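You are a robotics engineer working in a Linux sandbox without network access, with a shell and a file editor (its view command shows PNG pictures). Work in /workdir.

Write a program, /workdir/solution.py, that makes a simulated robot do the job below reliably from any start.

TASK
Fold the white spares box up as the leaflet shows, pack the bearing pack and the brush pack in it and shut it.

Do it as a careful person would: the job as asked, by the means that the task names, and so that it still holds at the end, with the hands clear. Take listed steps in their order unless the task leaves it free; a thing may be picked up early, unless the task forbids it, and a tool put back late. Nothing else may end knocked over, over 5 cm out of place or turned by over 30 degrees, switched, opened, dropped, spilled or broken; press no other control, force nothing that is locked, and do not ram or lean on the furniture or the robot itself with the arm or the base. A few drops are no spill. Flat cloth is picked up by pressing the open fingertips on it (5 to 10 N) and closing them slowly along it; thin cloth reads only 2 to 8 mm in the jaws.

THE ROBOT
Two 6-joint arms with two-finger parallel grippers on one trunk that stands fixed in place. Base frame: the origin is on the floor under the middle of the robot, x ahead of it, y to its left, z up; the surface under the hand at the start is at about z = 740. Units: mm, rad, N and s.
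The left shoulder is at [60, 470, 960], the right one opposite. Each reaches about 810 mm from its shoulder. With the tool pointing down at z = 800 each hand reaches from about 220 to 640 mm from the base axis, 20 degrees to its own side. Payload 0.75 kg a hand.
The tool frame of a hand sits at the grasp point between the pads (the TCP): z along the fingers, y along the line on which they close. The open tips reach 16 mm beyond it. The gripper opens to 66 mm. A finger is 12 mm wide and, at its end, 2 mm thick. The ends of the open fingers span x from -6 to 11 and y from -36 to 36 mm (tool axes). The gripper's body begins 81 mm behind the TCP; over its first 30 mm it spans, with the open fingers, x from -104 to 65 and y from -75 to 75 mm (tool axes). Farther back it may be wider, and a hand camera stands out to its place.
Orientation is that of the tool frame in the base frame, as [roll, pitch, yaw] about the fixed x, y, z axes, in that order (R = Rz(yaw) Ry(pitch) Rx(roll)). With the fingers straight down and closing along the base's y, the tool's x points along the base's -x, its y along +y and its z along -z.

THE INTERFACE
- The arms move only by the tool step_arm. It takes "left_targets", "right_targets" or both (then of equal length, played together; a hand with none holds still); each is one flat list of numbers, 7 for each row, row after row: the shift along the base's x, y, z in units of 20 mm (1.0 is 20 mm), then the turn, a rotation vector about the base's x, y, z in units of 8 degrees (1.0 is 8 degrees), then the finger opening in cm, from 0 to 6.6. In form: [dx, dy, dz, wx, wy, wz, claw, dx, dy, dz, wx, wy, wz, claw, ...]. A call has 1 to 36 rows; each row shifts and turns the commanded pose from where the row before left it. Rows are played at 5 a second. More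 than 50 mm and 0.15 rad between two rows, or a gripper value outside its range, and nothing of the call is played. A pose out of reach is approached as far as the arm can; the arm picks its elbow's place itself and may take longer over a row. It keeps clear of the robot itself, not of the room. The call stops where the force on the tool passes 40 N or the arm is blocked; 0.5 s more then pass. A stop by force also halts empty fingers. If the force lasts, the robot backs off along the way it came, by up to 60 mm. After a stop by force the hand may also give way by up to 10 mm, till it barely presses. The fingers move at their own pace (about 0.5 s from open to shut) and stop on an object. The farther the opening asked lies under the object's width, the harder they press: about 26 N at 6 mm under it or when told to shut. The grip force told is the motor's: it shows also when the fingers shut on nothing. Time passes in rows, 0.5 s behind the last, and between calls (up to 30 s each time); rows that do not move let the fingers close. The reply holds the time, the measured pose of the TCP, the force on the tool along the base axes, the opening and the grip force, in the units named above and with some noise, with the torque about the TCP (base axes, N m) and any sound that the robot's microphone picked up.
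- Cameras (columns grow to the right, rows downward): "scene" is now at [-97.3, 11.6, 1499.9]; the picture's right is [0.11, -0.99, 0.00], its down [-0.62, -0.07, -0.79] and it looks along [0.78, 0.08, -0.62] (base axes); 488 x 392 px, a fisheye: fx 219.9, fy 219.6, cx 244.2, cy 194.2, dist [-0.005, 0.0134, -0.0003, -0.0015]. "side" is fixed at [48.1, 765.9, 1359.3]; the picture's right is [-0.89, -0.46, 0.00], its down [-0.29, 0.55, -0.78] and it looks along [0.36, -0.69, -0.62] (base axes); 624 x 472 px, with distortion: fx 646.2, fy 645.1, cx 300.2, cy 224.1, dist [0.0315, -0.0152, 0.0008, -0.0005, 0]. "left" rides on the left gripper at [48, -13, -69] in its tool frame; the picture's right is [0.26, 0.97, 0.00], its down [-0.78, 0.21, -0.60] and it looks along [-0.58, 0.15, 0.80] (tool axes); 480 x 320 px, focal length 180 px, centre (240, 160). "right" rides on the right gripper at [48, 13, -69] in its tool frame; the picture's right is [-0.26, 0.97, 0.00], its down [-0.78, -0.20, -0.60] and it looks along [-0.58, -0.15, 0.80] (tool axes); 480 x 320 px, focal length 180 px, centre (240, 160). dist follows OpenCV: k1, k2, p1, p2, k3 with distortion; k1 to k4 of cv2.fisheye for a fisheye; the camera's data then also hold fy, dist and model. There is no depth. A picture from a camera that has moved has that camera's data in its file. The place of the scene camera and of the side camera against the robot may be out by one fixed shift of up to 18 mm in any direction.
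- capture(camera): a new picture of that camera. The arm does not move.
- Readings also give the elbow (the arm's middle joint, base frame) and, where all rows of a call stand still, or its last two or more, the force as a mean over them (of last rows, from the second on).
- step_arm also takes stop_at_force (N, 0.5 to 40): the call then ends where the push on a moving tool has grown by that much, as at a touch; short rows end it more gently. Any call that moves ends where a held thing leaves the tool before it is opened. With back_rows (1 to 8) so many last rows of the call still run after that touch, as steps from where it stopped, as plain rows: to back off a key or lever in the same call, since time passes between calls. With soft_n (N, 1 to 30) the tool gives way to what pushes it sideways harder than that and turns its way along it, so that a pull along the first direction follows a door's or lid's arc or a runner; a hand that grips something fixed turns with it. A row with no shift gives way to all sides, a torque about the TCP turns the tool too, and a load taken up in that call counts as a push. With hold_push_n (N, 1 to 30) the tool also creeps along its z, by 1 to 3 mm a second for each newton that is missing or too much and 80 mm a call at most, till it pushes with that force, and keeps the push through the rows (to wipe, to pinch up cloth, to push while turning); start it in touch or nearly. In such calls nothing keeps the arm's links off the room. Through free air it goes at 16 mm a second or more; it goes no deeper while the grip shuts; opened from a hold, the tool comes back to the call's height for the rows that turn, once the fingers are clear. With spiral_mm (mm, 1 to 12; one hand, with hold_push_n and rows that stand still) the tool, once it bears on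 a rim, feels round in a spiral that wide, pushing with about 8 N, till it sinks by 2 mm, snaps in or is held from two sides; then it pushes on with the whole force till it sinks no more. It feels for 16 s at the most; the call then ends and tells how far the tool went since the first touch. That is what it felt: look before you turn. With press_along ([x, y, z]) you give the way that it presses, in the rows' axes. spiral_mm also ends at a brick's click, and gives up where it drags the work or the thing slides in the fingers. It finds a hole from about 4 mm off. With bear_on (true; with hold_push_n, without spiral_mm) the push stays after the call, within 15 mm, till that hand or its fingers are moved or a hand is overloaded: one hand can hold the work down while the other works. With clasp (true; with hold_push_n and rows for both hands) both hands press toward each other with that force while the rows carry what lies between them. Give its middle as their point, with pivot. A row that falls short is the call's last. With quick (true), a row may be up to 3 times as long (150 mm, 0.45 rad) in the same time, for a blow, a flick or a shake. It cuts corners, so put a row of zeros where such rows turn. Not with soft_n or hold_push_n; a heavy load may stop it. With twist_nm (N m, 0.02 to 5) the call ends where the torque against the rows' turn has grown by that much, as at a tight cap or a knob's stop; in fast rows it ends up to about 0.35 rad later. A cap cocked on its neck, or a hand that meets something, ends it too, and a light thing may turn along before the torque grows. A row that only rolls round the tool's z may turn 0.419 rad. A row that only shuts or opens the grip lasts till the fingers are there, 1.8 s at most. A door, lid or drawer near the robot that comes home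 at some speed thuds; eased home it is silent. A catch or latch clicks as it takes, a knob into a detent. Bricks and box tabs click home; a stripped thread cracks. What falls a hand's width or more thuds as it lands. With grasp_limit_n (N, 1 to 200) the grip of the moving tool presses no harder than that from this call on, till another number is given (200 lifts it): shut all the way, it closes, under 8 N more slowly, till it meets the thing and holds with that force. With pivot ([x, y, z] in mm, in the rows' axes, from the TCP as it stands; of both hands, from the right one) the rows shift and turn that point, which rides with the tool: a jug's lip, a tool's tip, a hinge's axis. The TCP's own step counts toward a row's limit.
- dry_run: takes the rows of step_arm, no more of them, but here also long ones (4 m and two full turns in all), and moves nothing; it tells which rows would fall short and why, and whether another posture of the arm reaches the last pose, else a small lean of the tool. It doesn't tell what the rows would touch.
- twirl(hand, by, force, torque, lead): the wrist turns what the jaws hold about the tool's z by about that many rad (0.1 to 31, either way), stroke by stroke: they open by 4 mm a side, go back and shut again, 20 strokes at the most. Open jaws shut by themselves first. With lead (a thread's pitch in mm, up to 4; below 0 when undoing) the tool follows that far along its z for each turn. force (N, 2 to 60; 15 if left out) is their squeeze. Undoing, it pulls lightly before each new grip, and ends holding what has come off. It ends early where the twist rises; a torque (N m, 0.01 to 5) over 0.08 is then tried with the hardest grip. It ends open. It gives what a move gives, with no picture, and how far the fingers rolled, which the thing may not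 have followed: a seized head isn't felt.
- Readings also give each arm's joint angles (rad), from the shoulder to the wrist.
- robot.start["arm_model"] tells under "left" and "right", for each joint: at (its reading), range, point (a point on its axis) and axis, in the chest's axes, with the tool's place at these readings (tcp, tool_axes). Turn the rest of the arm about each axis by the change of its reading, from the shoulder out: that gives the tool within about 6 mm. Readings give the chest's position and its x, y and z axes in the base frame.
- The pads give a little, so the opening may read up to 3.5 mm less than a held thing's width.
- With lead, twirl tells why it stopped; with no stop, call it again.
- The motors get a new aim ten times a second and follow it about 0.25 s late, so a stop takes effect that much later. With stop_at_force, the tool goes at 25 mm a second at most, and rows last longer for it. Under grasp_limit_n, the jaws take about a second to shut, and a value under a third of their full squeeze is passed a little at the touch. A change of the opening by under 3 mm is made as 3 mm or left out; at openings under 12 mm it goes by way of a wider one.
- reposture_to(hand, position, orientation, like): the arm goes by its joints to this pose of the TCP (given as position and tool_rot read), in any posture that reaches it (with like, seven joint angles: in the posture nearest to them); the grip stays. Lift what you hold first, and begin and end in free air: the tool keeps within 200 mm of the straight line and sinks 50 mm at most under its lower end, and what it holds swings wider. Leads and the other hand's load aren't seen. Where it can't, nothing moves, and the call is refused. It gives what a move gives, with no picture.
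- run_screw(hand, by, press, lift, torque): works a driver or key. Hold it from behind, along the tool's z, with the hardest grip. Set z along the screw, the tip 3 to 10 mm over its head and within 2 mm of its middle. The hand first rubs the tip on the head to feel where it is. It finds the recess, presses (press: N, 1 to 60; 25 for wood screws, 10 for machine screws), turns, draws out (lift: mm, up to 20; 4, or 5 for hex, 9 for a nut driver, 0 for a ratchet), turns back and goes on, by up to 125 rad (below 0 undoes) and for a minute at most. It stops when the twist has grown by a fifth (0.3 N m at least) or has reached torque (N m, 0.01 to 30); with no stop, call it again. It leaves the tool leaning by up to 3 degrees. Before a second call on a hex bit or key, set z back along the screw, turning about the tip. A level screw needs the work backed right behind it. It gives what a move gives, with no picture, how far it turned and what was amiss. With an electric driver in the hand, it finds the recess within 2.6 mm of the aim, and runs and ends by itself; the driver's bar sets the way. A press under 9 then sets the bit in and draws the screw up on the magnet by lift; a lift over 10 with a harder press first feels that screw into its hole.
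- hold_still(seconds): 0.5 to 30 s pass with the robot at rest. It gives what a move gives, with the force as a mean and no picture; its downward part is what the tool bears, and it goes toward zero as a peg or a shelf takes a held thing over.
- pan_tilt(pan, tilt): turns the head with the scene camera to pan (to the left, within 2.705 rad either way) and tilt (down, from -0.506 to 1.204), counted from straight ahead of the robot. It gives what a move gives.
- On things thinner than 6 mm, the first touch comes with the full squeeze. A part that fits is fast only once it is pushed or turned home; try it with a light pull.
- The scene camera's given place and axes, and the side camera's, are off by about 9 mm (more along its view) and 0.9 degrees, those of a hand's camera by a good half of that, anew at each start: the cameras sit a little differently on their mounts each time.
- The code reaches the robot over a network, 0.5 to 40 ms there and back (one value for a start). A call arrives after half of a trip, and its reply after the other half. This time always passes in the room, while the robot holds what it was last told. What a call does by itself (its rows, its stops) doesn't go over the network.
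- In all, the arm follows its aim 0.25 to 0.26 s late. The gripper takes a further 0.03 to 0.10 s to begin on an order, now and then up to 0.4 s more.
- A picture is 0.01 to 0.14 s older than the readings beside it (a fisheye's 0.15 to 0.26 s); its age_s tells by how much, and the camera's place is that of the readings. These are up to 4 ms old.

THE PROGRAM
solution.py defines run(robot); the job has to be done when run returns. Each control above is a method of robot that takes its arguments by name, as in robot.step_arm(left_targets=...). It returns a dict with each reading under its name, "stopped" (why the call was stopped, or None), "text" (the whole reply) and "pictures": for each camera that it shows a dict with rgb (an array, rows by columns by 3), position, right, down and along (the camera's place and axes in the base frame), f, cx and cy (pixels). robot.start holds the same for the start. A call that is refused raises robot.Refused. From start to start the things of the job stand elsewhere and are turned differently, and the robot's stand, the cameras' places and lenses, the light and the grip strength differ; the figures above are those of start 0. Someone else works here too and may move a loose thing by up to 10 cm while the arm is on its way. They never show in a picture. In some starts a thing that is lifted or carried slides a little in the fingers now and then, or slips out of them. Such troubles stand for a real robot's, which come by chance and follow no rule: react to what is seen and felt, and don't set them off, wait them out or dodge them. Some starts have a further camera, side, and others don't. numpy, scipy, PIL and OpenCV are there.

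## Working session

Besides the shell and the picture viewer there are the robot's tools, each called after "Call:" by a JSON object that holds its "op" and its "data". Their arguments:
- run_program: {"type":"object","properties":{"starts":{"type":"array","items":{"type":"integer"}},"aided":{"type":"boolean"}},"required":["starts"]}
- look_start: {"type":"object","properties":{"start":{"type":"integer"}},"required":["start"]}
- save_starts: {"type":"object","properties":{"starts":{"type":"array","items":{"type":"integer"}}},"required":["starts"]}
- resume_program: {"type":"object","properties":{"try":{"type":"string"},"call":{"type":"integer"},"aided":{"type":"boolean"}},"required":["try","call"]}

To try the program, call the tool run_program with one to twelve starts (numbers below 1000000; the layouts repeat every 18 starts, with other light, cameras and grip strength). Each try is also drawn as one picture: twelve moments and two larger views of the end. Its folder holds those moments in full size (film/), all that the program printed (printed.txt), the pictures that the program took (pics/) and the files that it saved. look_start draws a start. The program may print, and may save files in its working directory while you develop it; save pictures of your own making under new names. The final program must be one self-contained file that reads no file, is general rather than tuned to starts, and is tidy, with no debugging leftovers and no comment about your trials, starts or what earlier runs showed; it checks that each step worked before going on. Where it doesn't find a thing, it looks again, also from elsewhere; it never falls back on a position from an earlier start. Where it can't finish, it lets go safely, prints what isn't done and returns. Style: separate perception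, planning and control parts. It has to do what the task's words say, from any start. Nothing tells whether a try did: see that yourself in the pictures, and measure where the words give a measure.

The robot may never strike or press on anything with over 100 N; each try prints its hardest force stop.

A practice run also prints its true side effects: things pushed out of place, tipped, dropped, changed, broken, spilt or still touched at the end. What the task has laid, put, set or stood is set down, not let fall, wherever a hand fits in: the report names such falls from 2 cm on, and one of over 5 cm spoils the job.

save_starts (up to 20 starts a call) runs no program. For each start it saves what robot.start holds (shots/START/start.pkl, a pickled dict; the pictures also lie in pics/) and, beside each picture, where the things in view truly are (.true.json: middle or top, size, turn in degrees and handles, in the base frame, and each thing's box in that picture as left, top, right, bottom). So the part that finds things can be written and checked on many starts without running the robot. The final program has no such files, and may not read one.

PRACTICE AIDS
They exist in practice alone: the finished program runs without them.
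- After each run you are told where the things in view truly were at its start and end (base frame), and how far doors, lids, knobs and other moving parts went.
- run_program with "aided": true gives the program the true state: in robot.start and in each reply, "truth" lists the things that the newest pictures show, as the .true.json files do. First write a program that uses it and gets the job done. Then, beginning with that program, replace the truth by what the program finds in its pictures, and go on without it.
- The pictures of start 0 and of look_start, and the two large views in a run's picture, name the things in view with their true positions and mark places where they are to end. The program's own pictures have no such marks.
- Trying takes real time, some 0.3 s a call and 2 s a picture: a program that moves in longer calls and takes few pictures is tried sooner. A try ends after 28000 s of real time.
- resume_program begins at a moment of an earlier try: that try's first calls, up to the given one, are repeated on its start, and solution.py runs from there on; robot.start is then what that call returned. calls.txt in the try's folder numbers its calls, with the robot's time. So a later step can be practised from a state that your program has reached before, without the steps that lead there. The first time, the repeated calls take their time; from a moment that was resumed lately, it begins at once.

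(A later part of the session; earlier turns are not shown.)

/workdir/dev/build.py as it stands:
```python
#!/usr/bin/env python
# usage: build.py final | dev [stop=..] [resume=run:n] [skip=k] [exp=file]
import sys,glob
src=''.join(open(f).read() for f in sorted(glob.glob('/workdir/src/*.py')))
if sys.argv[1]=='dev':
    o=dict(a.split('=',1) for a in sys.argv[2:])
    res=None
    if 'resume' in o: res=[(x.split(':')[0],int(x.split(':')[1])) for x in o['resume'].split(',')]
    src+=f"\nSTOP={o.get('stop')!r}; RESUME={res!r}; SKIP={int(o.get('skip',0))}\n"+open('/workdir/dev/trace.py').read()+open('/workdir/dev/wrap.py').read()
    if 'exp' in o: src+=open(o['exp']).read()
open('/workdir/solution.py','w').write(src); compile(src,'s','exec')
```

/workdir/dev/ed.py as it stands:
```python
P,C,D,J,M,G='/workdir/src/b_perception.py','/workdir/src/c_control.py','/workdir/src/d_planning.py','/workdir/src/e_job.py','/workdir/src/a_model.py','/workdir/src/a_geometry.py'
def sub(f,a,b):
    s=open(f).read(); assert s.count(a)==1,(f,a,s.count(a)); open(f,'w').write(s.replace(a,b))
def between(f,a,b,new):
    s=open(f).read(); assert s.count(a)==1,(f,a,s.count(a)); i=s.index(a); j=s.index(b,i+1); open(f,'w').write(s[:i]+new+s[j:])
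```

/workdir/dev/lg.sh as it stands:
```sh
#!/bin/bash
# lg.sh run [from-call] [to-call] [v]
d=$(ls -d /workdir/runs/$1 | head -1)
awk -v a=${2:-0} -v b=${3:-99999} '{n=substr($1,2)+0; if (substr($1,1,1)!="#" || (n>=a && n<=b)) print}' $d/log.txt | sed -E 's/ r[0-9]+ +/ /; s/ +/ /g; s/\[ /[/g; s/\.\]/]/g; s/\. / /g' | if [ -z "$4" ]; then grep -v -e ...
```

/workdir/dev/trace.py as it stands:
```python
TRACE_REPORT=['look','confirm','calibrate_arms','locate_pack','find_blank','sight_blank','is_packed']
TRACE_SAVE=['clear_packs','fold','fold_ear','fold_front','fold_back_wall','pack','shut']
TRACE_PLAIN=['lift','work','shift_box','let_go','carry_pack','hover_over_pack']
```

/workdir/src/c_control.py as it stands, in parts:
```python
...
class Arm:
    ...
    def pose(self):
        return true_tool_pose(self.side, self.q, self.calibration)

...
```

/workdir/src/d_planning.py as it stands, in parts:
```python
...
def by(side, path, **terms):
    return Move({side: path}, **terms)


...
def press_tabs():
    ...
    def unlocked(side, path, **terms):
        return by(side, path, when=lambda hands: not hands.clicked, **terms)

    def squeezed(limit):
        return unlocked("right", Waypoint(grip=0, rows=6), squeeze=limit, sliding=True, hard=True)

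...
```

```bash
cd /workdir && bash dev/lg.sh 056_start121 355 470 v | grep -v " fit " | cut -c1-200 | sed -E 's/ (LB|LF|RF|RB|LW|B)=-?[0-9]+//g' | head -130
```

```text
#356 t693 TOUCH r tip[42 -102.4 64.6] lag[0 -0.1 0.1] F[6 5 -2] w65.9 | L=90 I=24 F=42 T=2 R=83 
#357 t696 free r tip[41 -147.9 134.9] lag[-1 -0.6 0.4] F[4 3 -1] w65.9 | 
#358 t698 free r tip[42.5 -217.1 71.8] lag[0.5 0.2 -0.4] F[2 1 1] w47.8 | 
#359 t699 free r tip[42.5 -175.9 52.2] lag[0.5 -1.6 1.5] F[-4 -2 4] w47.8 | 
#360 t705 TOUCH r tip[43.5 -66.1 65.4] lag[1.5 1 0.9] F[-1 -3 -0] w56.5 | L=90 I=44 F=90 T=12 R=83 
#361 t707 TOUCH r tip[43.8 -63 45.6] lag[1.8 -0.1 -1 ] F[-5 -6 4] w49.4 | L=90 I=92 F=90 T=16 R=83 
#362 t708 TOUCH r tip[43.7 -65.7 33.6] lag[1.7 2.6 1.8] F[-4 -2 13] w37.4 | L=90 I=118 F=90 T=20 R=84 
#363 t711 TOUCH r tip[40.3 -68.3 21.4] lag[-1.7 4.2 -4.7] F[-2 -0 6] w30.6 | L=90 I=117 F=90 T=37 R=86 
#364 t712 TOUCH r tip[35.5 -72.5 19.8] lag[-6.5 4.5 -8.2] F[5 10 -4] w26.7 | L=90 I=121 F=90 T=36 R=87 
#365 t713 TOUCH r tip[36.1 -73.5 22.5] lag[-5.9 3.5 -5.5] F[4 8 -4] w19.5 | L=91 I=124 F=90 T=39 R=87 
#366 t716 TOUCH r tip[36.9 -76.6 22.6] lag[-5.1 1.6 -3.4] F[-0 3 -3] w12.5 | L=90 I=123 F=90 T=50 R=87 
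#367 t718 TOUCH r tip[37.4 -77.3 22.9] lag[-4.6 0.9 -3.1] F[-1 -0 -3] w10.2 | L=91 I=122 F=90 T=55 R=88 
#368 t720 TOUCH l tip[-80 22.7 26.5] lag[1.2 -1.8 -1.5] F[-1 1 1] w30.1 | L=91 I=121 F=90 T=58 R=88 
#369 t722 free l tip[-80.5 24.6 108.5] lag[1 -0.4 0.5] F[-0 -0 -4] w30.1 | 
#370 t725 free l tip[-110.9 31.9 129 ] lag[-0.9 1.9 -1 ] F[2 -5 -1] w0.0 | 
#371 t726 free l tip[-68.1 -44.7 86.6] lag[-0.1 0.3 -1.4] F[-3 7 1] w0.0 | 
#372 t727 free l tip[-63.2 -74.9 79.1] lag[-0 0.4 1.2] F[-2 7 1] w0.0 | 
#373 t729 TOUCH r tip[41.1 -77.8 26.8] lag[-0.9 0.4 0.8] F[3 3 -2] w8.6 | L=91 I=120 F=90 T=60 R=88 
#374 t730 free l tip[-58.6 -77.1 70 ] lag[0 -0.6 1 ] F[-3 6 2] w0.0 | 
#375 t731 TOUCH l tip[-56.8 -79.6 59.3] lag[-2.6 -1.9 -1.2] F[-4 6 14] w0.0 | L=91 I=119 F=90 T=60 R=88 
#376 t733 TOUCH l tip[-56.4 -80.2 59.2] lag[-2.7 -2.4 -0.3] F[-5 6 22] w0.0 | L=91 I=118 F=90 T=61 R=88 
#377 t735 TOUCH l tip[-56.2 -80.5 58.7] lag[-2.9 -2.6 0.1] F[-5 9 26] w0.0 | L=91 I=114 F=90 T=65 R=88 
#378 t736 TOUCH r tip[42.8 -78.9 27.5] lag[0.8 -0.7 1.5] F[1 1 -0] w14.1 | L=88 I=98 F=90 T=73 R=88 
#378 t736 FAIL in work : the right hand doesn't hold what it should
#378 t736 -- let_go 
#379 t737 TOUCH l tip[-52 -79.7 57.6] lag[1.2 -1.8 -1 ] F[-3 3 6] w0.0 r tip[43.1 -79.1 27.6] lag[1.1 -0.9 1.6] F[2 2 0] w13.1 | L=88 I=101 F=89 T=72 R=88 
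#380 t738 !! stopped in row 3 (right hand): the held thing left the tool; the commanded pose is now the measured one
#380 t738 TOUCH l tip[-51.4 -81.4 58.4] lag[0 0 0] F[-0 1 1] w0.0 | L=88 I=106 F=90 T=66 R=88 STOPPED
#381 t740 !! stopped in row 4 (right hand): the held thing left the tool; the commanded pose is now the measured one
#381 t740 free l tip[-75.5 -73.1 151 ] lag[0 0 0] F[0 2 1] w0.0 | STOPPED
#382 t742 free l tip[-114.1 -63.1 217.8] lag[-2.1 -0.3 -3.6] F[-0 0 -3] w0.0 | 
#383 t745 free l tip[-91.4 369.5 242 ] lag[-0 -1 -0.5] F[4 -2 -0] w0.0 | 
#384 t747 TOUCH r tip[43 -78.9 28.5] lag[1 -0.7 2.5] F[-4 -5 0] w65.6 | L=88 I=88 F=86 T=47 R=88 
#385 t748 free r tip[39.9 -81.1 120.6] lag[-3.1 -2 -7.9] F[-0 -0 -4] w65.4 | 
#386 t751 free r tip[-79 -430.2 240.4] lag[1.5 -0.8 -2 ] F[3 2 1] w65.4 | 
#387 t754 free r tip[-64.3 -106.2 211.9] lag[0.6 -1.1 -4.6] F[-3 -3 0] w65.4 | 
#388 t754 >> look cpu9.7 (393.6,20.1,741.5,-0.5) err [-6.8 4.5 1.5 0.5] F=54/52 T=0/39 I=108/72 L=86/85/88/90 R=83/84/88/91
#389 t765 free r tip[-88.5 -117.9 209.4] lag[-2.2 1.6 2 ] F[3 4 0] w65.4 | 
#391 t773 free r tip[-89 -419.2 243.9] lag[-0.5 0.4 1.5] F[4 2 1] w65.4 | 
#393 t783 free l tip[-13.2 34.5 250.4] lag[1.7 0.7 -2.4] F[-5 6 -1] w65.8 | 
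#394 t783 >> look cpu14.4 (394.0,18.2,741.5,-0.5) err [-6.4 2.6 1.5 0.5] F=54/52 T=0/39 I=109/72 L=85/85/88/90 R=84/84/88/91
#394 t783 -- work 
#395 t798 free l tip[-85.7 63.6 110.3] lag[-0.2 0.6 0.8] F[4 -4 -1] w46.7 | 
#396 t798 >> confirm left cpu0.1 (395.3,21.7,741.5,-0.0) err [-5.1 6.1 1.5 1 ] F=54/52 T=0/39 I=109/72 L=85/85/88/90 R=84/84/88/91
#397 t799 free l tip[-84.2 39.5 59.5] lag[1.3 -0.3 -0.2] F[-2 4 2] w46.7 | 
#398 t800 free l tip[-84.5 25.5 27.7] lag[1 0.5 -0.3] F[-2 4 2] w46.7 | 
#399 t801 TOUCH l tip[-82.2 24.5 28 ] lag[-0.7 -0.5 0 ] F[-3 2 1] w2.1 | L=89 I=72 F=52 T=39 R=84 
#400 t802 TOUCH l tip[-82 24.7 27.5] lag[-0.5 -0.3 -0.5] F[-2 1 14] w2.1 | L=90 I=72 F=52 T=39 R=84 
#401 t806 free r tip[41.1 -159.9 79.6] lag[-0.9 0.2 -0.7] F[-4 -3 3] w38.6 | 
#402 t807 free r tip[40.8 -117.7 59.8] lag[-1.2 -0.5 1 ] F[-3 -1 2] w38.6 | 
#403 t811 TOUCH r tip[45.2 -66.3 52.7] lag[3.2 -1.3 1.3] F[-5 -6 2] w48.6 | L=90 I=71 F=83 T=38 R=84 
#404 t812 TOUCH r tip[43.8 -65.5 43.7] lag[1.8 -2.6 -2.9] F[5 5 -0] w48.5 | L=90 I=75 F=83 T=38 R=84 
#405 t813 TOUCH r tip[40.9 -75.7 16.3] lag[-1.1 -7.4 -15.4] F[-5 -5 2] w36.5 | L=90 I=104 F=89 T=53 R=87 
#406 t816 TOUCH r tip[39.6 -75.2 14 ] lag[-2.4 -2.6 -12.1] F[-6 -6 2] w29.1 | L=90 I=107 F=89 T=55 R=87 
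#407 t817 TOUCH r tip[38.6 -75.9 19.3] lag[-3.4 1.1 -8.7] F[7 9 -2] w26.6 | L=90 I=107 F=89 T=54 R=87 
#408 t818 TOUCH r tip[38.8 -75.9 21.3] lag[-3.2 1.1 -6.7] F[1 2 -0] w18.7 | L=90 I=112 F=90 T=55 R=87 
#409 t821 TOUCH r tip[41.4 -78.2 23.4] lag[-0.6 -0 -2.6] F[1 3 -4] w8.6 | L=90 I=119 F=90 T=60 R=88 
#410 t823 TOUCH r tip[41.4 -78 24 ] lag[-0.6 0.2 -2 ] F[1 2 -4] w8.6 | L=90 I=119 F=90 T=60 R=88 
#411 t825 TOUCH l tip[-81.1 25.1 26.6] lag[0.4 0.1 -1.4] F[-2 1 0] w30.1 | L=90 I=119 F=90 T=60 R=88 
#412 t826 free l tip[-82.4 25.3 109 ] lag[-0.9 0.3 1 ] F[0 1 -3] w30.1 | 
#413 t829 free l tip[-111.3 30.9 130.5] lag[-1.3 0.9 0.5] F[2 -5 -3] w0.0 | 
#414 t831 free l tip[-68.3 -45.5 88.9] lag[-0.3 -0.5 0.9] F[-3 6 0] w0.0 | 
#415 t832 free l tip[-62.7 -75.6 78.3] lag[0.5 -0.3 0.4] F[-2 7 0] w0.0 | 
#416 t834 TOUCH r tip[42.6 -78 25.5] lag[0.6 0.2 -0.5] F[4 4 -3] w8.6 | L=90 I=119 F=90 T=61 R=88 
#417 t834 free l tip[-58.2 -77.8 69.2] lag[0.4 -1.2 0.2] F[-2 4 1] w0.0 | 
#418 t836 TOUCH l tip[-55.8 -79.7 59.5] lag[-1.6 -2 -1 ] F[-4 8 14] w0.0 | L=90 I=117 F=90 T=62 R=88 
#419 t838 TOUCH l tip[-55.3 -80.4 58.7] lag[-1.6 -2.6 -0.8] F[-5 6 24] w0.0 | L=90 I=112 F=90 T=68 R=88 
#420 t840 !! heard: click, click
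#420 t840 TOUCH l tip[-55.1 -79.6 57 ] lag[-1.9 -1.6 -1.6] F[-5 10 36] w0.0 | L=90 I=98 F=90 T=83 R=89 
#421 t840 TOUCH l tip[-55 -79.8 57.2] lag[-1.7 -1.8 -1.4] F[-6 9 22] w0.0 | L=90 I=97 F=90 T=84 R=89 
#422 t842 TOUCH r tip[43.7 -78.8 26.2] lag[1.7 -0.6 0.2] F[1 1 -2] w30.1 | L=90 I=96 F=90 T=84 R=89 
#423 t843 TOUCH l tip[-52.2 -78.9 55 ] lag[1.1 -0.9 -3.6] F[-3 4 33] w0.0 | L=90 I=88 F=90 T=93 R=90 
#425 t848 free l tip[-59.7 -72.6 73.1] lag[2.6 0.5 -3 ] F[2 -7 -2] w0.0 | 
#426 t849 free l tip[-68.3 -44.8 86.7] lag[-0.3 0.2 -1.3] F[3 -8 -2] w0.0 | 
#427 t851 free l tip[-110.8 30.1 130 ] lag[-0.8 0.1 -0 ] F[2 -5 -1] w0.0 | 
#428 t854 free l tip[-99.5 378.1 244.4] lag[-3.9 -0.1 2 ] F[5 -2 1] w0.0 | 
#429 t855 TOUCH r tip[44.4 -77.4 30.2] lag[2.4 0.8 4.2] F[5 6 -2] w65.9 | L=90 I=86 F=90 T=94 R=90 
#430 t857 free r tip[43.3 -78 112.9] lag[1.3 0.2 -1.1] F[-1 -0 -3] w65.9 | 
#431 t859 free r tip[-82.1 -56.3 198.4] lag[0.3 0.7 0.4] F[3 4 1] w65.9 | 
#432 t859 >> look cpu0.2 (399.1,19.0,741.5,0.6) err [-5.7 2.2 1.5 0.6] F=90/90 T=87/94 I=92/86 L=90/90/90/90 R=89/90/90/90
#433 t860 CHECKPOINT fold lid flap 69 7 call 433
#433 t860 STOP
#433 t860 >> end (399.1,19.0,741.5,0.6) err [-5.7 2.2 1.5 0.6] F=90/90 T=87/94 I=92/86 L=90/90/90/90 R=89/90/90/90
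```

```bash
cd /workdir && cat > tmp/e57.py <<'EOF'
import sys
sys.path.insert(0,'/workdir/dev')
from ed import *
sub(D,'''        return by(side, path, when=lambda hands: not hands.clicked, **terms)
''','''        return by(side, path, when=lambda hands: not hands.clicked, sliding=True, **terms)
''')
sub(D,'''squeeze=limit, sliding=True, hard=True)''','''squeeze=limit, hard=True)''')
EOF
python tmp/e57.py; cat > tmp/x57.py <<'EOF'

_pt=press_tabs
def press_tabs():
    moves=_pt()
    first=True
    for m in moves:
        for p in m.paths.get('left',[]):
            if first and p.push is not None and p.push[2]<-20:
                p.push=p.push*2.2; p.pose=p.pose.copy(); p.pose[1,3]-=3; first=False
    return moves
EOF
python dev/build.py dev resume=054_start121:320 skip=2 "stop=fold lid flap" exp=tmp/x57.py
```

```text
(no output)
```

Call:
{"op": "resume_program", "data": {"try": "runs/054_start121", "call": 320, "aided": true}}

```text
start 121: the program ran to its end; ended at 892 s after 139 calls; force stops 2, the hardest at 41 N; side effects: none; picture: runs/057_start121/film.png
truly, at the start (base frame, mm): white spares box middle [391.0, 78.0, 741.0], turned -28.0 degrees; bearing pack middle [336.0, -176.0, 748.0], turned 31.0 degrees; white spares box inside top [392.0, 79.0, 743.0], turned -28.0 degrees; brush pack middle [547.0, -171.0, 748.0], turned 20.0 degrees; white spares box left side middle [295.0, 130.0, 741.0], turned to -0.0 degrees (shut 90.0, open 0.0); white spares box inner wall middle [310.0, -72.0, 742.0], turned to 0.0 degrees (shut 90.0, open 0.0); white spares box left back ear middle [346.0, 224.0, 741.0], turned to 0.0 degrees (shut 90.0, open 0.0); white spares box back wall middle [443.0, 174.0, 741.0], turned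 to 0.0 degrees (shut 90.0, open 0.0); white spares box left front ear middle [244.0, 35.0, 742.0], turned to -0.0 degrees (shut 90.0, open 0.0); white spares box front wall middle [339.0, -18.0, 742.0], turned to 0.0 degrees (shut 90.0, open 0.0); white spares box wall top middle [325.0, -46.0, 742.0], turned to 0.0 degrees (shut 90.0, open 0.0); white spares box right front ear middle [436.0, -69.0, 742.0], turned to 0.0 degrees (shut 90.0, open 0.0); white spares box right side middle [487.0, 26.0, 741.0], turned to 0.0 degrees (shut 90.0, open 0.0); white spares box right back ear middle [538.0, 121.0, 741.0], turned to 0.0 degrees (shut 90.0, open 0.0); white spares box left lid wing middle [408.0, 315.0, 741.0], turned to 0.0 degrees (shut 90.0, open 0.0); white spares box lid middle [492.0, 266.0, 741.0], turned to 0.0 degrees (shut 90.0, open 0.0)
truly, at the end (base frame, mm): white spares box middle [402.0, 10.0, 742.0], turned -1.0 degrees; bearing pack middle [319.0, -375.0, 748.0], turned -1.0 degrees; white spares box inside top [402.0, 11.0, 743.0], turned -1.0 degrees; brush pack middle [457.0, -376.0, 748.0], turned -1.0 degrees; white spares box wall top middle [400.0, -69.0, 797.0], turned to 88.7 degrees (shut 90.0, open 0.0); white spares box left front ear middle [349.0, -68.0, 769.0], turned to 89.6 degrees (shut 90.0, open 0.0); white spares box left side middle [321.0, 11.0, 769.0], turned to 90.9 degrees (shut 90.0, open 0.0); white spares box inner wall middle [400.0, -65.0, 770.0], turned to 90.6 degrees (shut 90.0, open 0.0); white spares box front wall middle [400.0, -72.0, 769.0], turned to 89.5 degrees (shut 90.0, open 0.0); white spares box right front ear middle [453.0, -70.0, 769.0], turned to 89.6 degrees (shut 90.0, open 0.0); white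 spares box left back ear middle [351.0, 89.0, 769.0], turned to 89.4 degrees (shut 90.0, open 0.0); white spares box right side middle [484.0, 8.0, 769.0], turned to 89.3 degrees (shut 90.0, open 0.0); white spares box right back ear middle [456.0, 87.0, 769.0], turned to 90.5 degrees (shut 90.0, open 0.0); white spares box back wall middle [404.0, 119.0, 742.0], turned to -0.0 degrees (shut 90.0, open 0.0); white spares box lid flap middle [407.0, 322.0, 742.0], turned to 0.1 degrees (shut 90.0, open 0.0); white spares box left lid wing middle [307.0, 228.0, 742.0], turned to 1.3 degrees (shut 90.0, open 0.0)
truly, parts that move: white spares box left side turns from 90 (shut) to 0 (open) degrees: -0 at the start, -0 to 91.1 on the way, 90.9 at the end; white spares box inner wall turns from 90 (shut) to 0 (open) degrees: 0 at the start, 0 to 124.3 on the way, 90.6 at the end; white spares box left back ear turns from 90 (shut) to 0 (open) degrees: 0 at the start, 0 to 89.9 on the way, 89.4 at the end; white spares box back wall turns from 90 (shut) to 0 (open) degrees: 0 at the start, -1.8 to 0.5 on the way, -0 at the end; white spares box left front ear turns from 90 (shut) to 0 (open) degrees: -0 at the start, -0 to 90.1 on the way, 89.6 at the end; white spares box front wall turns from 90 (shut) to 0 (open) degrees: 0 at the start, -0.1 to 90.5 on the way, 89.5 at the end; white spares box wall top turns from 90 (shut) to 0 (open) degrees: 0 at the start, 0 to 90 on the way, 88.7 at the end; white spares box right front ear turns from 90 (shut) to 0 (open) degrees: 0 at the start, 0 to 91 on the way, 89.6 at the end
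```

```bash
cd /workdir && bash dev/lg.sh 057_start121 372 470 v | grep -v " fit " | cut -c1-200 | sed -E 's/ (LB|LF|RF|RB|LW|B)=-?[0-9]+//g' | head -60
```

```text
#372 t719 free l tip[-69.9 -40 85.9] lag[-1.9 5 -2.1] F[-2 6 0] w0.0 | 
#373 t720 free l tip[-64.6 -74.2 76.8] lag[-1.4 1.1 -1.1] F[-3 7 0] w0.0 | 
#374 t722 TOUCH r tip[40.2 -81.7 21.8] lag[-1.8 -3.5 -4.2] F[5 5 0] w8.6 | L=89 I=120 F=90 T=60 R=88 
#375 t723 free l tip[-58.6 -76.8 69.6] lag[-0 -0.3 0.5] F[-3 6 2] w0.0 | 
#376 t724 TOUCH l tip[-57.2 -74.8 48.5] lag[-2.9 2.9 -12 ] F[-4 6 7] w0.0 | L=89 I=119 F=90 T=60 R=88 
#377 t726 TOUCH l tip[-57.1 -76 48 ] lag[-3.4 1.9 -11.5] F[-4 8 16] w0.0 | L=89 I=119 F=90 T=61 R=88 
#378 t728 !! stopped in row 5 (left hand): the force on the tool passed its limit at 40 N (the readings are from after the stop); the commanded pose is now the measured one
#378 t728 TOUCH l tip[-53.1 -71.1 38.2] lag[0 0 0] F[-0 2 0] w0.0 | L=88 I=119 F=90 T=61 R=88 STOPPED
#379 t729 TOUCH r tip[43.3 -80.4 27.6] lag[1.3 -2.2 1.6] F[-6 -8 -2] w8.3 | L=88 I=119 F=90 T=61 R=88 
#380 t731 TOUCH r tip[43.3 -79.8 27.7] lag[1.3 -1.6 1.7] F[-3 -4 0] w8.6 | L=88 I=119 F=90 T=61 R=88 
#381 t732 TOUCH r tip[42.9 -78.4 27.7] lag[0.9 -0.2 1.7] F[-4 -5 -0] w13.1 | L=88 I=121 F=90 T=52 R=88 
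#383 t736 free l tip[-67.6 -71.9 70.1] lag[-4.4 0.4 -7.8] F[3 -8 -2] w0.0 | 
#384 t738 TOUCH r tip[42.1 -76.9 28.1] lag[0.1 1.3 2.1] F[-2 -4 -0] w9.3 | L=88 I=121 F=90 T=58 R=88 
#385 t739 free l tip[-59.7 -72.9 68.5] lag[-1 0.6 -0.6] F[-3 7 1] w0.0 | 
#386 t740 TOUCH l tip[-57.3 -72.4 48.8] lag[-3.1 2.3 -11.7] F[-3 2 6] w0.0 | L=88 I=119 F=90 T=60 R=88 
#387 t742 TOUCH l tip[-57.4 -72.8 48.3] lag[-3.7 2.1 -11.2] F[-4 5 16] w0.0 | L=88 I=118 F=90 T=61 R=88 
#388 t744 TOUCH l tip[-54.2 -67.9 35.7] lag[-1 7.1 -22.9] F[-1 4 16] w0.0 | L=88 I=118 F=90 T=61 R=88 
#389 t746 TOUCH r tip[43.6 -77.9 27.8] lag[1.6 0.3 1.8] F[-2 -2 -0] w8.3 | L=88 I=118 F=90 T=61 R=88 
#390 t747 TOUCH r tip[43.6 -77.9 27.7] lag[1.6 0.3 1.7] F[-2 -2 1] w8.6 | L=88 I=119 F=90 T=61 R=88 
#391 t749 TOUCH r tip[43 -77.5 27.8] lag[1 0.7 1.8] F[-2 -3 0] w12.2 | L=88 I=119 F=90 T=55 R=88 
#393 t752 free l tip[-63.6 -75.3 76.1] lag[-0.4 3 -1.8] F[-1 0 -2] w0.0 | 
#394 t754 TOUCH r tip[42.1 -76.7 28 ] lag[0.1 1.5 2 ] F[-2 -2 -1] w8.5 | L=88 I=120 F=90 T=59 R=88 
#395 t755 free l tip[-59.8 -80.3 71.9] lag[-1.1 -0.8 2.9] F[-2 7 0] w0.0 | 
#396 t757 TOUCH l tip[-57.3 -82.4 59.7] lag[-3 -1.7 -0.8] F[-6 8 16] w0.0 | L=88 I=119 F=90 T=61 R=88 
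#397 t758 TOUCH l tip[-56.8 -83.7 59.5] lag[-3.1 -2.8 0 ] F[-4 5 22] w0.0 | L=88 I=118 F=90 T=61 R=88 
#398 t760 TOUCH l tip[-56.6 -84.4 59.2] lag[-3.3 -3.5 0.6] F[-5 5 29] w0.0 | L=88 I=117 F=90 T=63 R=88 
#399 t762 TOUCH r tip[45.2 -79.8 26.9] lag[3.2 -1.6 0.9] F[1 -3 0] w8.6 | L=88 I=116 F=90 T=64 R=88 
#400 t764 TOUCH r tip[45.3 -80 26.6] lag[3.3 -1.8 0.6] F[1 -3 -0] w8.6 | L=88 I=114 F=90 T=66 R=88 D=-1 
#401 t765 TOUCH r tip[44.6 -78.5 26.4] lag[2.6 -0.3 0.4] F[-0 -2 -0] w12.8 | L=88 I=106 F=90 T=70 R=88 
#403 t769 TOUCH l tip[-53.5 -84.8 57.9] lag[-0.2 -3.8 -0.7] F[-4 2 24] w0.0 | L=88 I=106 F=90 T=70 R=88 D=-1 
#404 t770 TOUCH r tip[43.9 -78.3 26.4] lag[1.9 -0.1 0.4] F[-0 -1 -0] w30.4 | L=88 I=106 F=90 T=70 R=88 D=-1 
#405 t771 TOUCH l tip[-53 -85.8 58 ] lag[0.2 -4.8 -0.6] F[-3 3 28] w0.0 | L=88 I=106 F=90 T=70 R=88 D=-1 
#407 t777 free l tip[-61.1 -72.8 71.2] lag[1.2 0.3 -4.9] F[2 -7 -2] w0.0 | 
#408 t778 free l tip[-67.4 -45.8 87.5] lag[0.6 -0.8 -0.5] F[2 -7 -2] w0.0 | 
#409 t779 free l tip[-110.1 29.6 129.3] lag[-0.1 -0.4 -0.7] F[2 -5 -1] w0.0 | 
#410 t783 free l tip[-90 388.5 243.5] lag[1 -0.4 1 ] F[5 -2 1] w0.0 | 
#411 t784 TOUCH r tip[42.8 -76.9 26.8] lag[0.8 1.3 0.8] F[1 1 -0] w65.8 | L=85 I=73 F=58 T=40 R=84 
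#412 t785 free r tip[41.2 -79.2 110.4] lag[-0.8 -1 -3.6] F[-0 0 -3] w65.8 | 
#413 t787 free r tip[-66.2 -102.4 215.3] lag[0.6 1.1 -1.3] F[3 3 1] w65.8 | 
#414 t787 >> look cpu9.4 (393.7,11.3,741.5,0.2) err [-6.7 4.7 1.5 0.5] F=54/52 T=0/40 I=108/72 L=86/85/88/90 R=83/84/87/91
#415 t798 free r tip[-89.6 -117.5 207.7] lag[-0.8 0.1 0.3] F[3 4 1] w65.8 | 
#417 t805 free r tip[-95.1 -409.7 241.4] lag[-0.5 -0.2 -1 ] F[4 2 1] w65.8 | 
#419 t816 free l tip[-14.7 34.2 254.4] lag[-0.7 0.1 1.6] F[-5 7 -3] w65.9 | 
#420 t816 >> look cpu14.6 (394.1,9.5,741.5,0.2) err [-6.3 2.9 1.5 0.5] F=53/52 T=0/40 I=111/72 L=85/85/88/90 R=83/84/87/91
#420 t816 -- work 
#421 t831 free l tip[-85.8 64.3 109.6] lag[-0.3 1.3 0 ] F[4 -4 -2] w43.8 | 
#422 t831 >> confirm left cpu0.1 (395.8,12.7,741.5,0.6) err [-4.6 6.1 1.5 1 ] F=53/52 T=0/40 I=111/72 L=85/85/88/90 R=83/84/87/91
#423 t832 free l tip[-84.8 40 60.5] lag[0.7 0.2 0.8] F[-3 4 2] w43.8 | 
#424 t833 free l tip[-86 23.9 28.7] lag[-0.5 -1.1 0.7] F[-3 3 3] w43.8 | 
#425 t834 TOUCH l tip[-82.6 24.2 28.6] lag[-1.1 -0.8 0.6] F[-3 4 2] w1.9 | L=90 I=72 F=52 T=40 R=84 
#426 t835 TOUCH l tip[-81.7 24 28.1] lag[-0.2 -1 0.1] F[-2 4 20] w1.9 | L=90 I=72 F=52 T=40 R=84 
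#427 t838 free r tip[42.2 -161.6 80.3] lag[0.2 -0.9 0.1] F[-4 -2 3] w40.6 | 
#428 t839 free r tip[43.3 -117.4 59 ] lag[1.3 0.3 0.3] F[-5 -2 2] w40.6 | 
#429 t843 TOUCH r tip[43.2 -67.6 51.2] lag[1.2 -2.6 -0.2] F[-5 -6 2] w47.7 | L=91 I=70 F=84 T=38 R=84 
#430 t845 TOUCH r tip[42.6 -66 43.1] lag[0.6 -3.1 -3.4] F[6 5 -2] w50.9 | L=91 I=74 F=83 T=39 R=84 
#431 t846 TOUCH r tip[39.7 -78 14.7] lag[-2.3 -9.6 -17 ] F[-5 -5 1] w37.0 | L=91 I=104 F=89 T=54 R=88 
#432 t849 TOUCH r tip[38 -75.6 12.9] lag[-4 -3 -13.2] F[-6 -6 2] w29.1 | L=91 I=107 F=89 T=55 R=88 
#433 t850 TOUCH r tip[36.7 -76.9 19.7] lag[-5.3 0.1 -8.3] F[6 8 -2] w26.6 | L=91 I=105 F=89 T=56 R=88 
#434 t851 TOUCH r tip[37.1 -77.2 21.1] lag[-4.9 -0.2 -6.9] F[0 3 0] w18.7 | L=91 I=110 F=89 T=56 R=88 
#435 t854 TOUCH r tip[39.3 -79.5 22.8] lag[-2.7 -1.3 -3.2] F[2 2 -4] w8.6 | L=91 I=119 F=90 T=60 R=88 
```

```bash
cd /workdir && python dev/build.py final && cp solution.py tmp/final_v2.py && awk 'length>120' solution.py | wc -l && grep -n -i -E "truth|pickle|open\(|debug|TODO|start [0-9]" solution.py; python -m pyflakes solution.py 2>&1 | head; wc -l solution.py; head -30 solution.py
```

```text
0
python3.13: No module named pyflakes
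1914 solution.py
"""Folds the white spares box, packs the bearing pack and the brush pack in it and shuts it.

Units are mm, rad and N; names that end in _deg and the box's fold angles are in degrees.
The box frame has its origin on the table under the middle of the box's floor, with x toward
the box's right side, y toward its lid and z up.
"""
import contextlib
import copy
import itertools

import cv2
import numpy as np
from scipy.ndimage import map_coordinates
from scipy.optimize import least_squares
from scipy.spatial.transform import Rotation

SIDES = ("left", "right")
X, Y, Z = np.eye(3)


class Failure(Exception):
    """A step of the job that could not be done."""


# ------------------------------------------------------------------------------------------------
# Geometry and arm kinematics
# ------------------------------------------------------------------------------------------------

def unit(vector):
    vector = np.asarray(vector, float)
```

Call:
{"op": "run_program", "data": {"starts": [126,127,128,129,130,131,132,133,134,135,136,137], "aided": false}}

```text
start 126: the program ran to its end; ended at 1223 s after 592 calls; force stops 0; side effects: none; picture: runs/058_start126/film.png
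truly, at the start (base frame, mm): white spares box middle [426.0, 119.0, 741.0], turned -10.0 degrees; bearing pack middle [370.0, -135.0, 748.0], turned -9.0 degrees; white spares box inside top [427.0, 121.0, 743.0], turned -10.0 degrees; brush pack middle [488.0, -161.0, 748.0], turned -16.0 degrees; white spares box left side middle [319.0, 138.0, 741.0], turned to -0.0 degrees (shut 90.0, open 0.0); white spares box left front ear middle [300.0, 32.0, 741.0], turned to -0.0 degrees (shut 90.0, open 0.0); white spares box left back ear middle [338.0, 244.0, 741.0], turned to 0.0 degrees (shut 90.0, open 0.0); white spares box front wall middle [407.0, 11.0, 741.0], turned to -0.0 degrees (shut 90.0, open 0.0); white spares box back wall middle [445.0, 227.0, 741.0], turned to -0.0 degrees (shut 90.0, open 0.0); white spares box wall top middle [402.0, -19.0, 741.0], turned to -0.0 degrees (shut 90.0, open 0.0); white spares box inner wall middle [396.0, -49.0, 741.0], turned to -0.0 degrees (shut 90.0, open 0.0); white spares box right side middle [534.0, 100.0, 741.0], turned to -0.0 degrees (shut 90.0, open 0.0); white spares box left lid wing middle [367.0, 349.0, 741.0], turned to 0.0 degrees (shut 90.0, open 0.0); white spares box right front ear middle [515.0, -6.0, 741.0], turned to -0.0 degrees (shut 90.0, open 0.0); white spares box right back ear middle [552.0, 206.0, 741.0], turned to 0.0 degrees (shut 90.0, open 0.0); white spares box lid middle [463.0, 329.0, 741.0], turned to 0.0 degrees (shut 90.0, open 0.0)
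truly, at the end (base frame, mm): white spares box middle [392.0, -22.0, 741.0], turned 0.0 degrees; bearing pack middle [390.0, -41.0, 751.0], turned 0.0 degrees; white spares box inside top [392.0, -20.0, 743.0], turned 0.0 degrees; brush pack middle [387.0, 17.0, 751.0], turned 0.0 degrees; white spares box wall top middle [393.0, -101.0, 796.0], turned to 91.8 degrees (shut 90.0, open 0.0); white spares box left front ear middle [341.0, -101.0, 769.0], turned to 89.6 degrees (shut 90.0, open 0.0); white spares box front wall middle [393.0, -104.0, 769.0], turned to 89.5 degrees (shut 90.0, open 0.0); white spares box inner wall middle [393.0, -97.0, 769.0], turned to 87.4 degrees (shut 90.0, open 0.0); white spares box lid flap middle [393.0, -92.0, 767.0], turned to 85.4 degrees (shut 90.0, open 0.0); white spares box right front ear middle [445.0, -100.0, 769.0], turned to 89.6 degrees (shut 90.0, open 0.0); white spares box left back ear middle [339.0, 56.0, 769.0], turned to 89.5 degrees (shut 90.0, open 0.0); white spares box back wall middle [391.0, 60.0, 769.0], turned to 87.8 degrees (shut 90.0, open 0.0); white spares box right back ear middle [444.0, 57.0, 769.0], turned to 89.5 degrees (shut 90.0, open 0.0); white spares box left side middle [311.0, -23.0, 769.0], turned to 90.0 degrees (shut 90.0, open 0.0); white spares box left lid wing middle [315.0, -18.0, 772.0], turned to 90.1 degrees (shut 90.0, open 0.0); white spares box lid middle [392.0, -15.0, 793.0], turned to 94.4 degrees (shut 90.0, open 0.0)
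truly, parts that move: white spares box left side turns from 90 (shut) to 0 (open) degrees: -0 at the start, -0 to 143.3 on the way, 90 at the end; white spares box left front ear turns from 90 (shut) to 0 (open) degrees: -0 at the start, -19 to 148.8 on the way, 89.6 at the end; white spares box left back ear turns from 90 (shut) to 0 (open) degrees: 0 at the start, -18.9 to 154 on the way, 89.5 at the end; white spares box front wall turns from 90 (shut) to 0 (open) degrees: -0 at the start, -0.2 to 90.5 on the way, 89.5 at the end; white spares box back wall turns from 90 (shut) to 0 (open) degrees: -0 at the start, -1.8 to 90.5 on the way, 87.8 at the end; white spares box wall top turns from 90 (shut) to 0 (open) degrees: -0 at the start, -0 to 93.7 on the way, 91.8 at the end; white spares box inner wall turns from 90 (shut) to 0 (open) degrees: -0 at the start, -0 to 128.9 on the way, 87.4 at the end; white spares box right side turns from 90 (shut) to 0 (open) degrees: -0 at the start, -0 to 143.1 on the way, 89.7 at the end
The box is folded, packed and shut.

start 127: the program ran to its end; ended at 1317 s after 660 calls; force stops 0; side effects: none; picture: runs/058_start127/film.png
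truly, at the start (base frame, mm): white spares box middle [449.0, 91.0, 741.0], turned 5.0 degrees; bearing pack middle [483.0, -184.0, 748.0], turned 4.0 degrees; white spares box inside top [449.0, 93.0, 743.0], turned 5.0 degrees; brush pack middle [596.0, -152.0, 748.0], turned -7.0 degrees; white spares box left back ear middle [332.0, 190.0, 741.0], turned to 0.0 degrees (shut 90.0, open 0.0); white spares box back wall middle [440.0, 200.0, 741.0], turned to -0.0 degrees (shut 90.0, open 0.0); white spares box left lid wing middle [334.0, 299.0, 741.0], turned to 0.0 degrees (shut 90.0, open 0.0); white spares box left side middle [340.0, 83.0, 741.0], turned to -0.0 degrees (shut 90.0, open 0.0); white spares box lid middle [432.0, 304.0, 741.0], turned to 0.0 degrees (shut 90.0, open 0.0); white spares box right back ear middle [549.0, 207.0, 741.0], turned to 0.0 degrees (shut 90.0, open 0.0); white spares box right lid wing middle [530.0, 315.0, 741.0], turned to 0.0 degrees (shut 90.0, open 0.0); white spares box right side middle [558.0, 100.0, 741.0], turned to -0.0 degrees (shut 90.0, open 0.0); white spares box lid flap middle [424.0, 403.0, 741.0], turned to 0.0 degrees (shut 90.0, open 0.0); white spares box left front ear middle [349.0, -25.0, 741.0], turned to -0.0 degrees (shut 90.0, open 0.0); white spares box front wall middle [457.0, -18.0, 741.0], turned to -0.0 degrees (shut 90.0, open 0.0); white spares box wall top middle [460.0, -48.0, 741.0], turned to -0.0 degrees (shut 90.0, open 0.0)
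truly, at the end (base frame, mm): white spares box middle [409.0, -28.0, 741.0], turned -1.0 degrees; bearing pack middle [407.0, -55.0, 751.0], turned 3.0 degrees; white spares box inside top [409.0, -27.0, 743.0], turned -1.0 degrees; brush pack middle [406.0, 5.0, 751.0], turned 1.0 degrees; white spares box wall top middle [408.0, -107.0, 796.0], turned to 90.6 degrees (shut 90.0, open 0.0); white spares box left front ear middle [356.0, -106.0, 769.0], turned to 89.6 degrees (shut 90.0, open 0.0); white spares box front wall middle [408.0, -110.0, 769.0], turned to 89.5 degrees (shut 90.0, open 0.0); white spares box inner wall middle [408.0, -103.0, 769.0], turned to 88.7 degrees (shut 90.0, open 0.0); white spares box lid flap middle [408.0, -98.0, 769.0], turned to 86.0 degrees (shut 90.0, open 0.0); white spares box right front ear middle [460.0, -107.0, 769.0], turned to 89.6 degrees (shut 90.0, open 0.0); white spares box left back ear middle [358.0, 51.0, 769.0], turned to 89.5 degrees (shut 90.0, open 0.0); white spares box back wall middle [410.0, 54.0, 769.0], turned to 87.8 degrees (shut 90.0, open 0.0); white spares box left side middle [327.0, -27.0, 769.0], turned to 89.6 degrees (shut 90.0, open 0.0); white spares box left lid wing middle [334.0, -23.0, 773.0], turned to 94.5 degrees (shut 90.0, open 0.0); white spares box right back ear middle [462.0, 50.0, 769.0], turned to 89.5 degrees (shut 90.0, open 0.0); white spares box lid middle [409.0, -21.0, 794.0], turned to 93.8 degrees (shut 90.0, open 0.0)
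truly, parts that move: white spares box left back ear turns from 90 (shut) to 0 (open) degrees: 0 at the start, -8.5 to 147.7 on the way, 89.5 at the end; white spares box back wall turns from 90 (shut) to 0 (open) degrees: -0 at the start, -1.7 to 90.5 on the way, 87.8 at the end; white spares box left lid wing turns from 90 (shut) to 0 (open) degrees: 0 at the start, 0 to 159.5 on the way, 94.5 at the end; white spares box left side turns from 90 (shut) to 0 (open) degrees: -0 at the start, -0 to 138.9 on the way, 89.6 at the end; white spares box lid turns from 90 (shut) to 0 (open) degrees: 0 at the start, -0.6 to 93.8 on the way, 93.8 at the end; white spares box right back ear turns from 90 (shut) to 0 (open) degrees: 0 at the start, -27.9 to 155.5 on the way, 89.5 at the end; white spares box right lid wing turns from 90 (shut) to 0 (open) degrees: 0 at the start, 0 to 163.7 on the way, 97 at the end; white spares box right side turns from 90 (shut) to 0 (open) degrees: -0 at the start, -0.1 to 147 on the way, 89.6 at the end
The box is folded, packed and shut.

start 128: the program ran to its end; ended at 1246 s after 619 calls; force stops 0; side effects: none; picture: runs/058_start128/film.png
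truly, at the start (base frame, mm): white spares box middle [396.0, 147.0, 741.0], turned 33.0 degrees; bearing pack middle [292.0, -163.0, 748.0], turned -12.0 degrees; white spares box inside top [395.0, 148.0, 743.0], turned 33.0 degrees; brush pack middle [473.0, -205.0, 748.0], turned 43.0 degrees; white spares box left front ear middle [363.0, -3.0, 741.0], turned to -0.0 degrees (shut 90.0, open 0.0); white spares box left side middle [304.0, 88.0, 741.0], turned to -0.0 degrees (shut 90.0, open 0.0); white spares box inner wall middle [489.0, 4.0, 741.0], turned to -0.0 degrees (shut 90.0, open 0.0); white spares box wall top middle [472.0, 30.0, 741.0], turned to -0.0 degrees (shut 90.0, open 0.0); white spares box left back ear middle [246.0, 178.0, 741.0], turned to 0.0 degrees (shut 90.0, open 0.0); white spares box front wall middle [455.0, 55.0, 741.0], turned to -0.0 degrees (shut 90.0, open 0.0); white spares box back wall middle [336.0, 239.0, 741.0], turned to -0.0 degrees (shut 90.0, open 0.0); white spares box left lid wing middle [195.0, 275.0, 741.0], turned to 0.0 degrees (shut 90.0, open 0.0); white spares box right side middle [487.0, 207.0, 741.0], turned to -0.0 degrees (shut 90.0, open 0.0); white spares box lid middle [279.0, 326.0, 741.0], turned to -0.0 degrees (shut 90.0, open 0.0); white spares box right front ear middle [546.0, 116.0, 741.0], turned to -0.0 degrees (shut 90.0, open 0.0); white spares box right back ear middle [428.0, 297.0, 741.0], turned to 0.0 degrees (shut 90.0, open 0.0)
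truly, at the end (base frame, mm): white spares box middle [389.0, -30.0, 741.0], turned 1.0 degrees; bearing pack middle [389.0, -48.0, 751.0], turned 1.0 degrees; white spares box inside top [389.0, -28.0, 743.0], turned 1.0 degrees; brush pack middle [387.0, 7.0, 751.0], turned 0.0 degrees; white spares box wall top middle [390.0, -108.0, 797.0], turned to 88.9 degrees (shut 90.0, open 0.0); white spares box left front ear middle [338.0, -109.0, 769.0], turned to 89.6 degrees (shut 90.0, open 0.0); white spares box front wall middle [390.0, -112.0, 769.0], turned to 89.5 degrees (shut 90.0, open 0.0); white spares box inner wall middle [390.0, -105.0, 769.0], turned to 90.4 degrees (shut 90.0, open 0.0); white spares box lid flap middle [390.0, -100.0, 771.0], turned to 86.7 degrees (shut 90.0, open 0.0); white spares box right front ear middle [443.0, -108.0, 769.0], turned to 89.6 degrees (shut 90.0, open 0.0); white spares box left back ear middle [336.0, 48.0, 769.0], turned to 89.5 degrees (shut 90.0, open 0.0); white spares box back wall middle [389.0, 53.0, 769.0], turned to 87.8 degrees (shut 90.0, open 0.0); white spares box left side middle [308.0, -31.0, 769.0], turned to 89.6 degrees (shut 90.0, open 0.0); white spares box left lid wing middle [313.0, -27.0, 774.0], turned to 92.9 degrees (shut 90.0, open 0.0); white spares box lid middle [389.0, -23.0, 795.0], turned to 93.1 degrees (shut 90.0, open 0.0); white spares box right back ear middle [441.0, 49.0, 769.0], turned to 89.5 degrees (shut 90.0, open 0.0)
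truly, parts that move: white spares box left front ear turns from 90 (shut) to 0 (open) degrees: -0 at the start, -13.5 to 148.9 on the way, 89.6 at the end; white spares box left side turns from 90 (shut) to 0 (open) degrees: -0 at the start, -0 to 141.2 on the way, 89.6 at the end; white spares box inner wall turns from 90 (shut) to 0 (open) degrees: -0 at the start, -0 to 133.9 on the way, 90.4 at the end; white spares box wall top turns from 90 (shut) to 0 (open) degrees: -0 at the start, -1.3 to 90.9 on the way, 88.9 at the end; white spares box left back ear turns from 90 (shut) to 0 (open) degrees: 0 at the start, -13.5 to 150.4 on the way, 89.5 at the end; white spares box front wall turns from 90 (shut) to 0 (open) degrees: -0 at the start, -0.2 to 90.5 on the way, 89.5 at the end; white spares box back wall turns from 90 (shut) to 0 (open) degrees: -0 at the start, -2.1 to 90.5 on the way, 87.8 at the end; white spares box left lid wing turns from 90 (shut) to 0 (open) degrees: 0 at the start, 0 to 163 on the way, 92.9 at the end
The box is folded, packed and shut.

start 129: the program ran to its end; ended at 1322 s after 634 calls; force stops 0; side effects: none; picture: runs/058_start129/film.png
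truly, at the start (base frame, mm): white spares box middle [428.0, 100.0, 741.0], turned -8.0 degrees; bearing pack middle [387.0, -228.0, 748.0], turned 28.0 degrees; white spares box inside top [428.0, 102.0, 743.0], turned -8.0 degrees; brush pack middle [562.0, -166.0, 748.0], turned -1.0 degrees; white spares box left side middle [320.0, 115.0, 741.0], turned to -0.0 degrees (shut 90.0, open 0.0); white spares box left back ear middle [334.0, 222.0, 741.0], turned to 0.0 degrees (shut 90.0, open 0.0); white spares box left front ear middle [305.0, 9.0, 741.0], turned to -0.0 degrees (shut 90.0, open 0.0); white spares box back wall middle [443.0, 209.0, 741.0], turned to -0.0 degrees (shut 90.0, open 0.0); white spares box front wall middle [413.0, -8.0, 741.0], turned to -0.0 degrees (shut 90.0, open 0.0); white spares box inner wall middle [405.0, -69.0, 741.0], turned to -0.0 degrees (shut 90.0, open 0.0); white spares box wall top middle [409.0, -39.0, 741.0], turned to -0.0 degrees (shut 90.0, open 0.0); white spares box left lid wing middle [360.0, 328.0, 741.0], turned to 0.0 degrees (shut 90.0, open 0.0); white spares box right side middle [536.0, 85.0, 741.0], turned to -0.0 degrees (shut 90.0, open 0.0); white spares box lid middle [457.0, 312.0, 741.0], turned to 0.0 degrees (shut 90.0, open 0.0); white spares box right back ear middle [550.0, 192.0, 741.0], turned to 0.0 degrees (shut 90.0, open 0.0); white spares box right front ear middle [521.0, -21.0, 741.0], turned to -0.0 degrees (shut 90.0, open 0.0)
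truly, at the end (base frame, mm): white spares box middle [381.0, -24.0, 741.0], turned -2.0 degrees; bearing pack middle [382.0, -45.0, 751.0], turned 0.0 degrees; white spares box inside top [381.0, -22.0, 743.0], turned -2.0 degrees; brush pack middle [381.0, 13.0, 751.0], turned -1.0 degrees; white spares box wall top middle [379.0, -103.0, 796.0], turned to 91.1 degrees (shut 90.0, open 0.0); white spares box left front ear middle [327.0, -101.0, 769.0], turned to 89.6 degrees (shut 90.0, open 0.0); white spares box front wall middle [379.0, -106.0, 769.0], turned to 89.5 degrees (shut 90.0, open 0.0); white spares box inner wall middle [379.0, -99.0, 769.0], turned to 88.2 degrees (shut 90.0, open 0.0); white spares box lid flap middle [379.0, -94.0, 768.0], turned to 85.7 degrees (shut 90.0, open 0.0); white spares box left back ear middle [331.0, 56.0, 769.0], turned to 89.6 degrees (shut 90.0, open 0.0); white spares box back wall middle [383.0, 59.0, 769.0], turned to 87.8 degrees (shut 90.0, open 0.0); white spares box right back ear middle [436.0, 53.0, 769.0], turned to 89.8 degrees (shut 90.0, open 0.0); white spares box left side middle [300.0, -22.0, 769.0], turned to 89.7 degrees (shut 90.0, open 0.0); white spares box lid middle [381.0, -17.0, 794.0], turned to 94.1 degrees (shut 90.0, open 0.0); white spares box left lid wing middle [306.0, -18.0, 773.0], turned to 93.6 degrees (shut 90.0, open 0.0)
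truly, parts that move: white spares box left side turns from 90 (shut) to 0 (open) degrees: -0 at the start, -0 to 143.8 on the way, 89.7 at the end; white spares box left back ear turns from 90 (shut) to 0 (open) degrees: 0 at the start, -20.9 to 152.1 on the way, 89.6 at the end; white spares box left front ear turns from 90 (shut) to 0 (open) degrees: -0 at the start, -20.9 to 149.4 on the way, 89.6 at the end; white spares box back wall turns from 90 (shut) to 0 (open) degrees: -0 at the start, -1.6 to 90.5 on the way, 87.8 at the end; white spares box front wall turns from 90 (shut) to 0 (open) degrees: -0 at the start, -0.2 to 90.5 on the way, 89.5 at the end; white spares box inner wall turns from 90 (shut) to 0 (open) degrees: -0 at the start, -0 to 132.4 on the way, 88.2 at the end; white spares box wall top turns from 90 (shut) to 0 (open) degrees: -0 at the start, -0 to 93 on the way, 91.1 at the end; white spares box left lid wing turns from 90 (shut) to 0 (open) degrees: 0 at the start, 0 to 158.6 on the way, 93.6 at the end
The box is folded, packed and shut.

start 130: the program ran to its end; ended at 1355 s after 665 calls; force stops 0; side effects: none; picture: runs/058_start130/film.png
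truly, at the start (base frame, mm): white spares box middle [362.0, 61.0, 741.0], turned 32.0 degrees; bearing pack middle [280.0, -173.0, 748.0], turned 13.0 degrees; white spares box inside top [361.0, 62.0, 743.0], turned 32.0 degrees; brush pack middle [492.0, -196.0, 748.0], turned 31.0 degrees; white spares box left front ear middle [327.0, -88.0, 741.0], turned to -0.0 degrees (shut 90.0, open 0.0); white spares box inner wall middle [453.0, -83.0, 741.0], turned to -0.0 degrees (shut 90.0, open 0.0); white spares box wall top middle [437.0, -58.0, 741.0], turned to -0.0 degrees (shut 90.0, open 0.0); white spares box left back ear middle [213.0, 94.0, 741.0], turned to 0.0 degrees (shut 90.0, open 0.0); white spares box left side middle [270.0, 3.0, 741.0], turned to -0.0 degrees (shut 90.0, open 0.0); white spares box back wall middle [304.0, 153.0, 741.0], turned to -0.0 degrees (shut 90.0, open 0.0); white spares box front wall middle [421.0, -32.0, 741.0], turned to -0.0 degrees (shut 90.0, open 0.0); white spares box left lid wing middle [164.0, 192.0, 741.0], turned to 0.0 degrees (shut 90.0, open 0.0); white spares box lid middle [248.0, 241.0, 741.0], turned to -0.0 degrees (shut 90.0, open 0.0); white spares box right back ear middle [397.0, 210.0, 741.0], turned to 0.0 degrees (shut 90.0, open 0.0); white spares box right side middle [455.0, 119.0, 741.0], turned to -0.0 degrees (shut 90.0, open 0.0); white spares box right front ear middle [512.0, 28.0, 741.0], turned to -0.0 degrees (shut 90.0, open 0.0)
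truly, at the end (base frame, mm): white spares box middle [384.0, -27.0, 741.0], turned 0.0 degrees; bearing pack middle [383.0, -48.0, 751.0], turned -1.0 degrees; white spares box inside top [384.0, -25.0, 743.0], turned 0.0 degrees; brush pack middle [381.0, 10.0, 751.0], turned 0.0 degrees; white spares box wall top middle [383.0, -106.0, 796.0], turned to 91.5 degrees (shut 90.0, open 0.0); white spares box left front ear middle [332.0, -105.0, 769.0], turned to 89.6 degrees (shut 90.0, open 0.0); white spares box front wall middle [383.0, -109.0, 769.0], turned to 89.5 degrees (shut 90.0, open 0.0); white spares box inner wall middle [383.0, -102.0, 769.0], turned to 87.7 degrees (shut 90.0, open 0.0); white spares box lid flap middle [383.0, -97.0, 771.0], turned to 86.7 degrees (shut 90.0, open 0.0); white spares box right front ear middle [436.0, -106.0, 769.0], turned to 89.6 degrees (shut 90.0, open 0.0); white spares box left back ear middle [332.0, 52.0, 769.0], turned to 89.5 degrees (shut 90.0, open 0.0); white spares box back wall middle [384.0, 56.0, 769.0], turned to 87.8 degrees (shut 90.0, open 0.0); white spares box left side middle [303.0, -27.0, 769.0], turned to 90.6 degrees (shut 90.0, open 0.0); white spares box right back ear middle [437.0, 51.0, 769.0], turned to 89.5 degrees (shut 90.0, open 0.0); white spares box left lid wing middle [308.0, -22.0, 774.0], turned to 93.2 degrees (shut 90.0, open 0.0); white spares box lid middle [384.0, -20.0, 795.0], turned to 93.1 degrees (shut 90.0, open 0.0)
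truly, parts that move: white spares box left front ear turns from 90 (shut) to 0 (open) degrees: -0 at the start, -14.3 to 149.6 on the way, 89.6 at the end; white spares box inner wall turns from 90 (shut) to 0 (open) degrees: -0 at the start, -0 to 135.9 on the way, 87.7 at the end; white spares box wall top turns from 90 (shut) to 0 (open) degrees: -0 at the start, -0.1 to 93.5 on the way, 91.5 at the end; white spares box left back ear turns from 90 (shut) to 0 (open) degrees: 0 at the start, -14.3 to 150.4 on the way, 89.5 at the end; white spares box left side turns from 90 (shut) to 0 (open) degrees: -0 at the start, -0 to 141.6 on the way, 90.6 at the end; white spares box back wall turns from 90 (shut) to 0 (open) degrees: -0 at the start, -2.3 to 90.5 on the way, 87.8 at the end; white spares box front wall turns from 90 (shut) to 0 (open) degrees: -0 at the start, -0.2 to 90.5 on the way, 89.5 at the end; white spares box left lid wing turns from 90 (shut) to 0 (open) degrees: 0 at the start, 0 to 158.7 on the way, 93.2 at the end
The box is folded, packed and shut.

start 131: the program ran to its end; ended at 1206 s after 596 calls; force stops 0; side effects: none; picture: runs/058_start131/film.png
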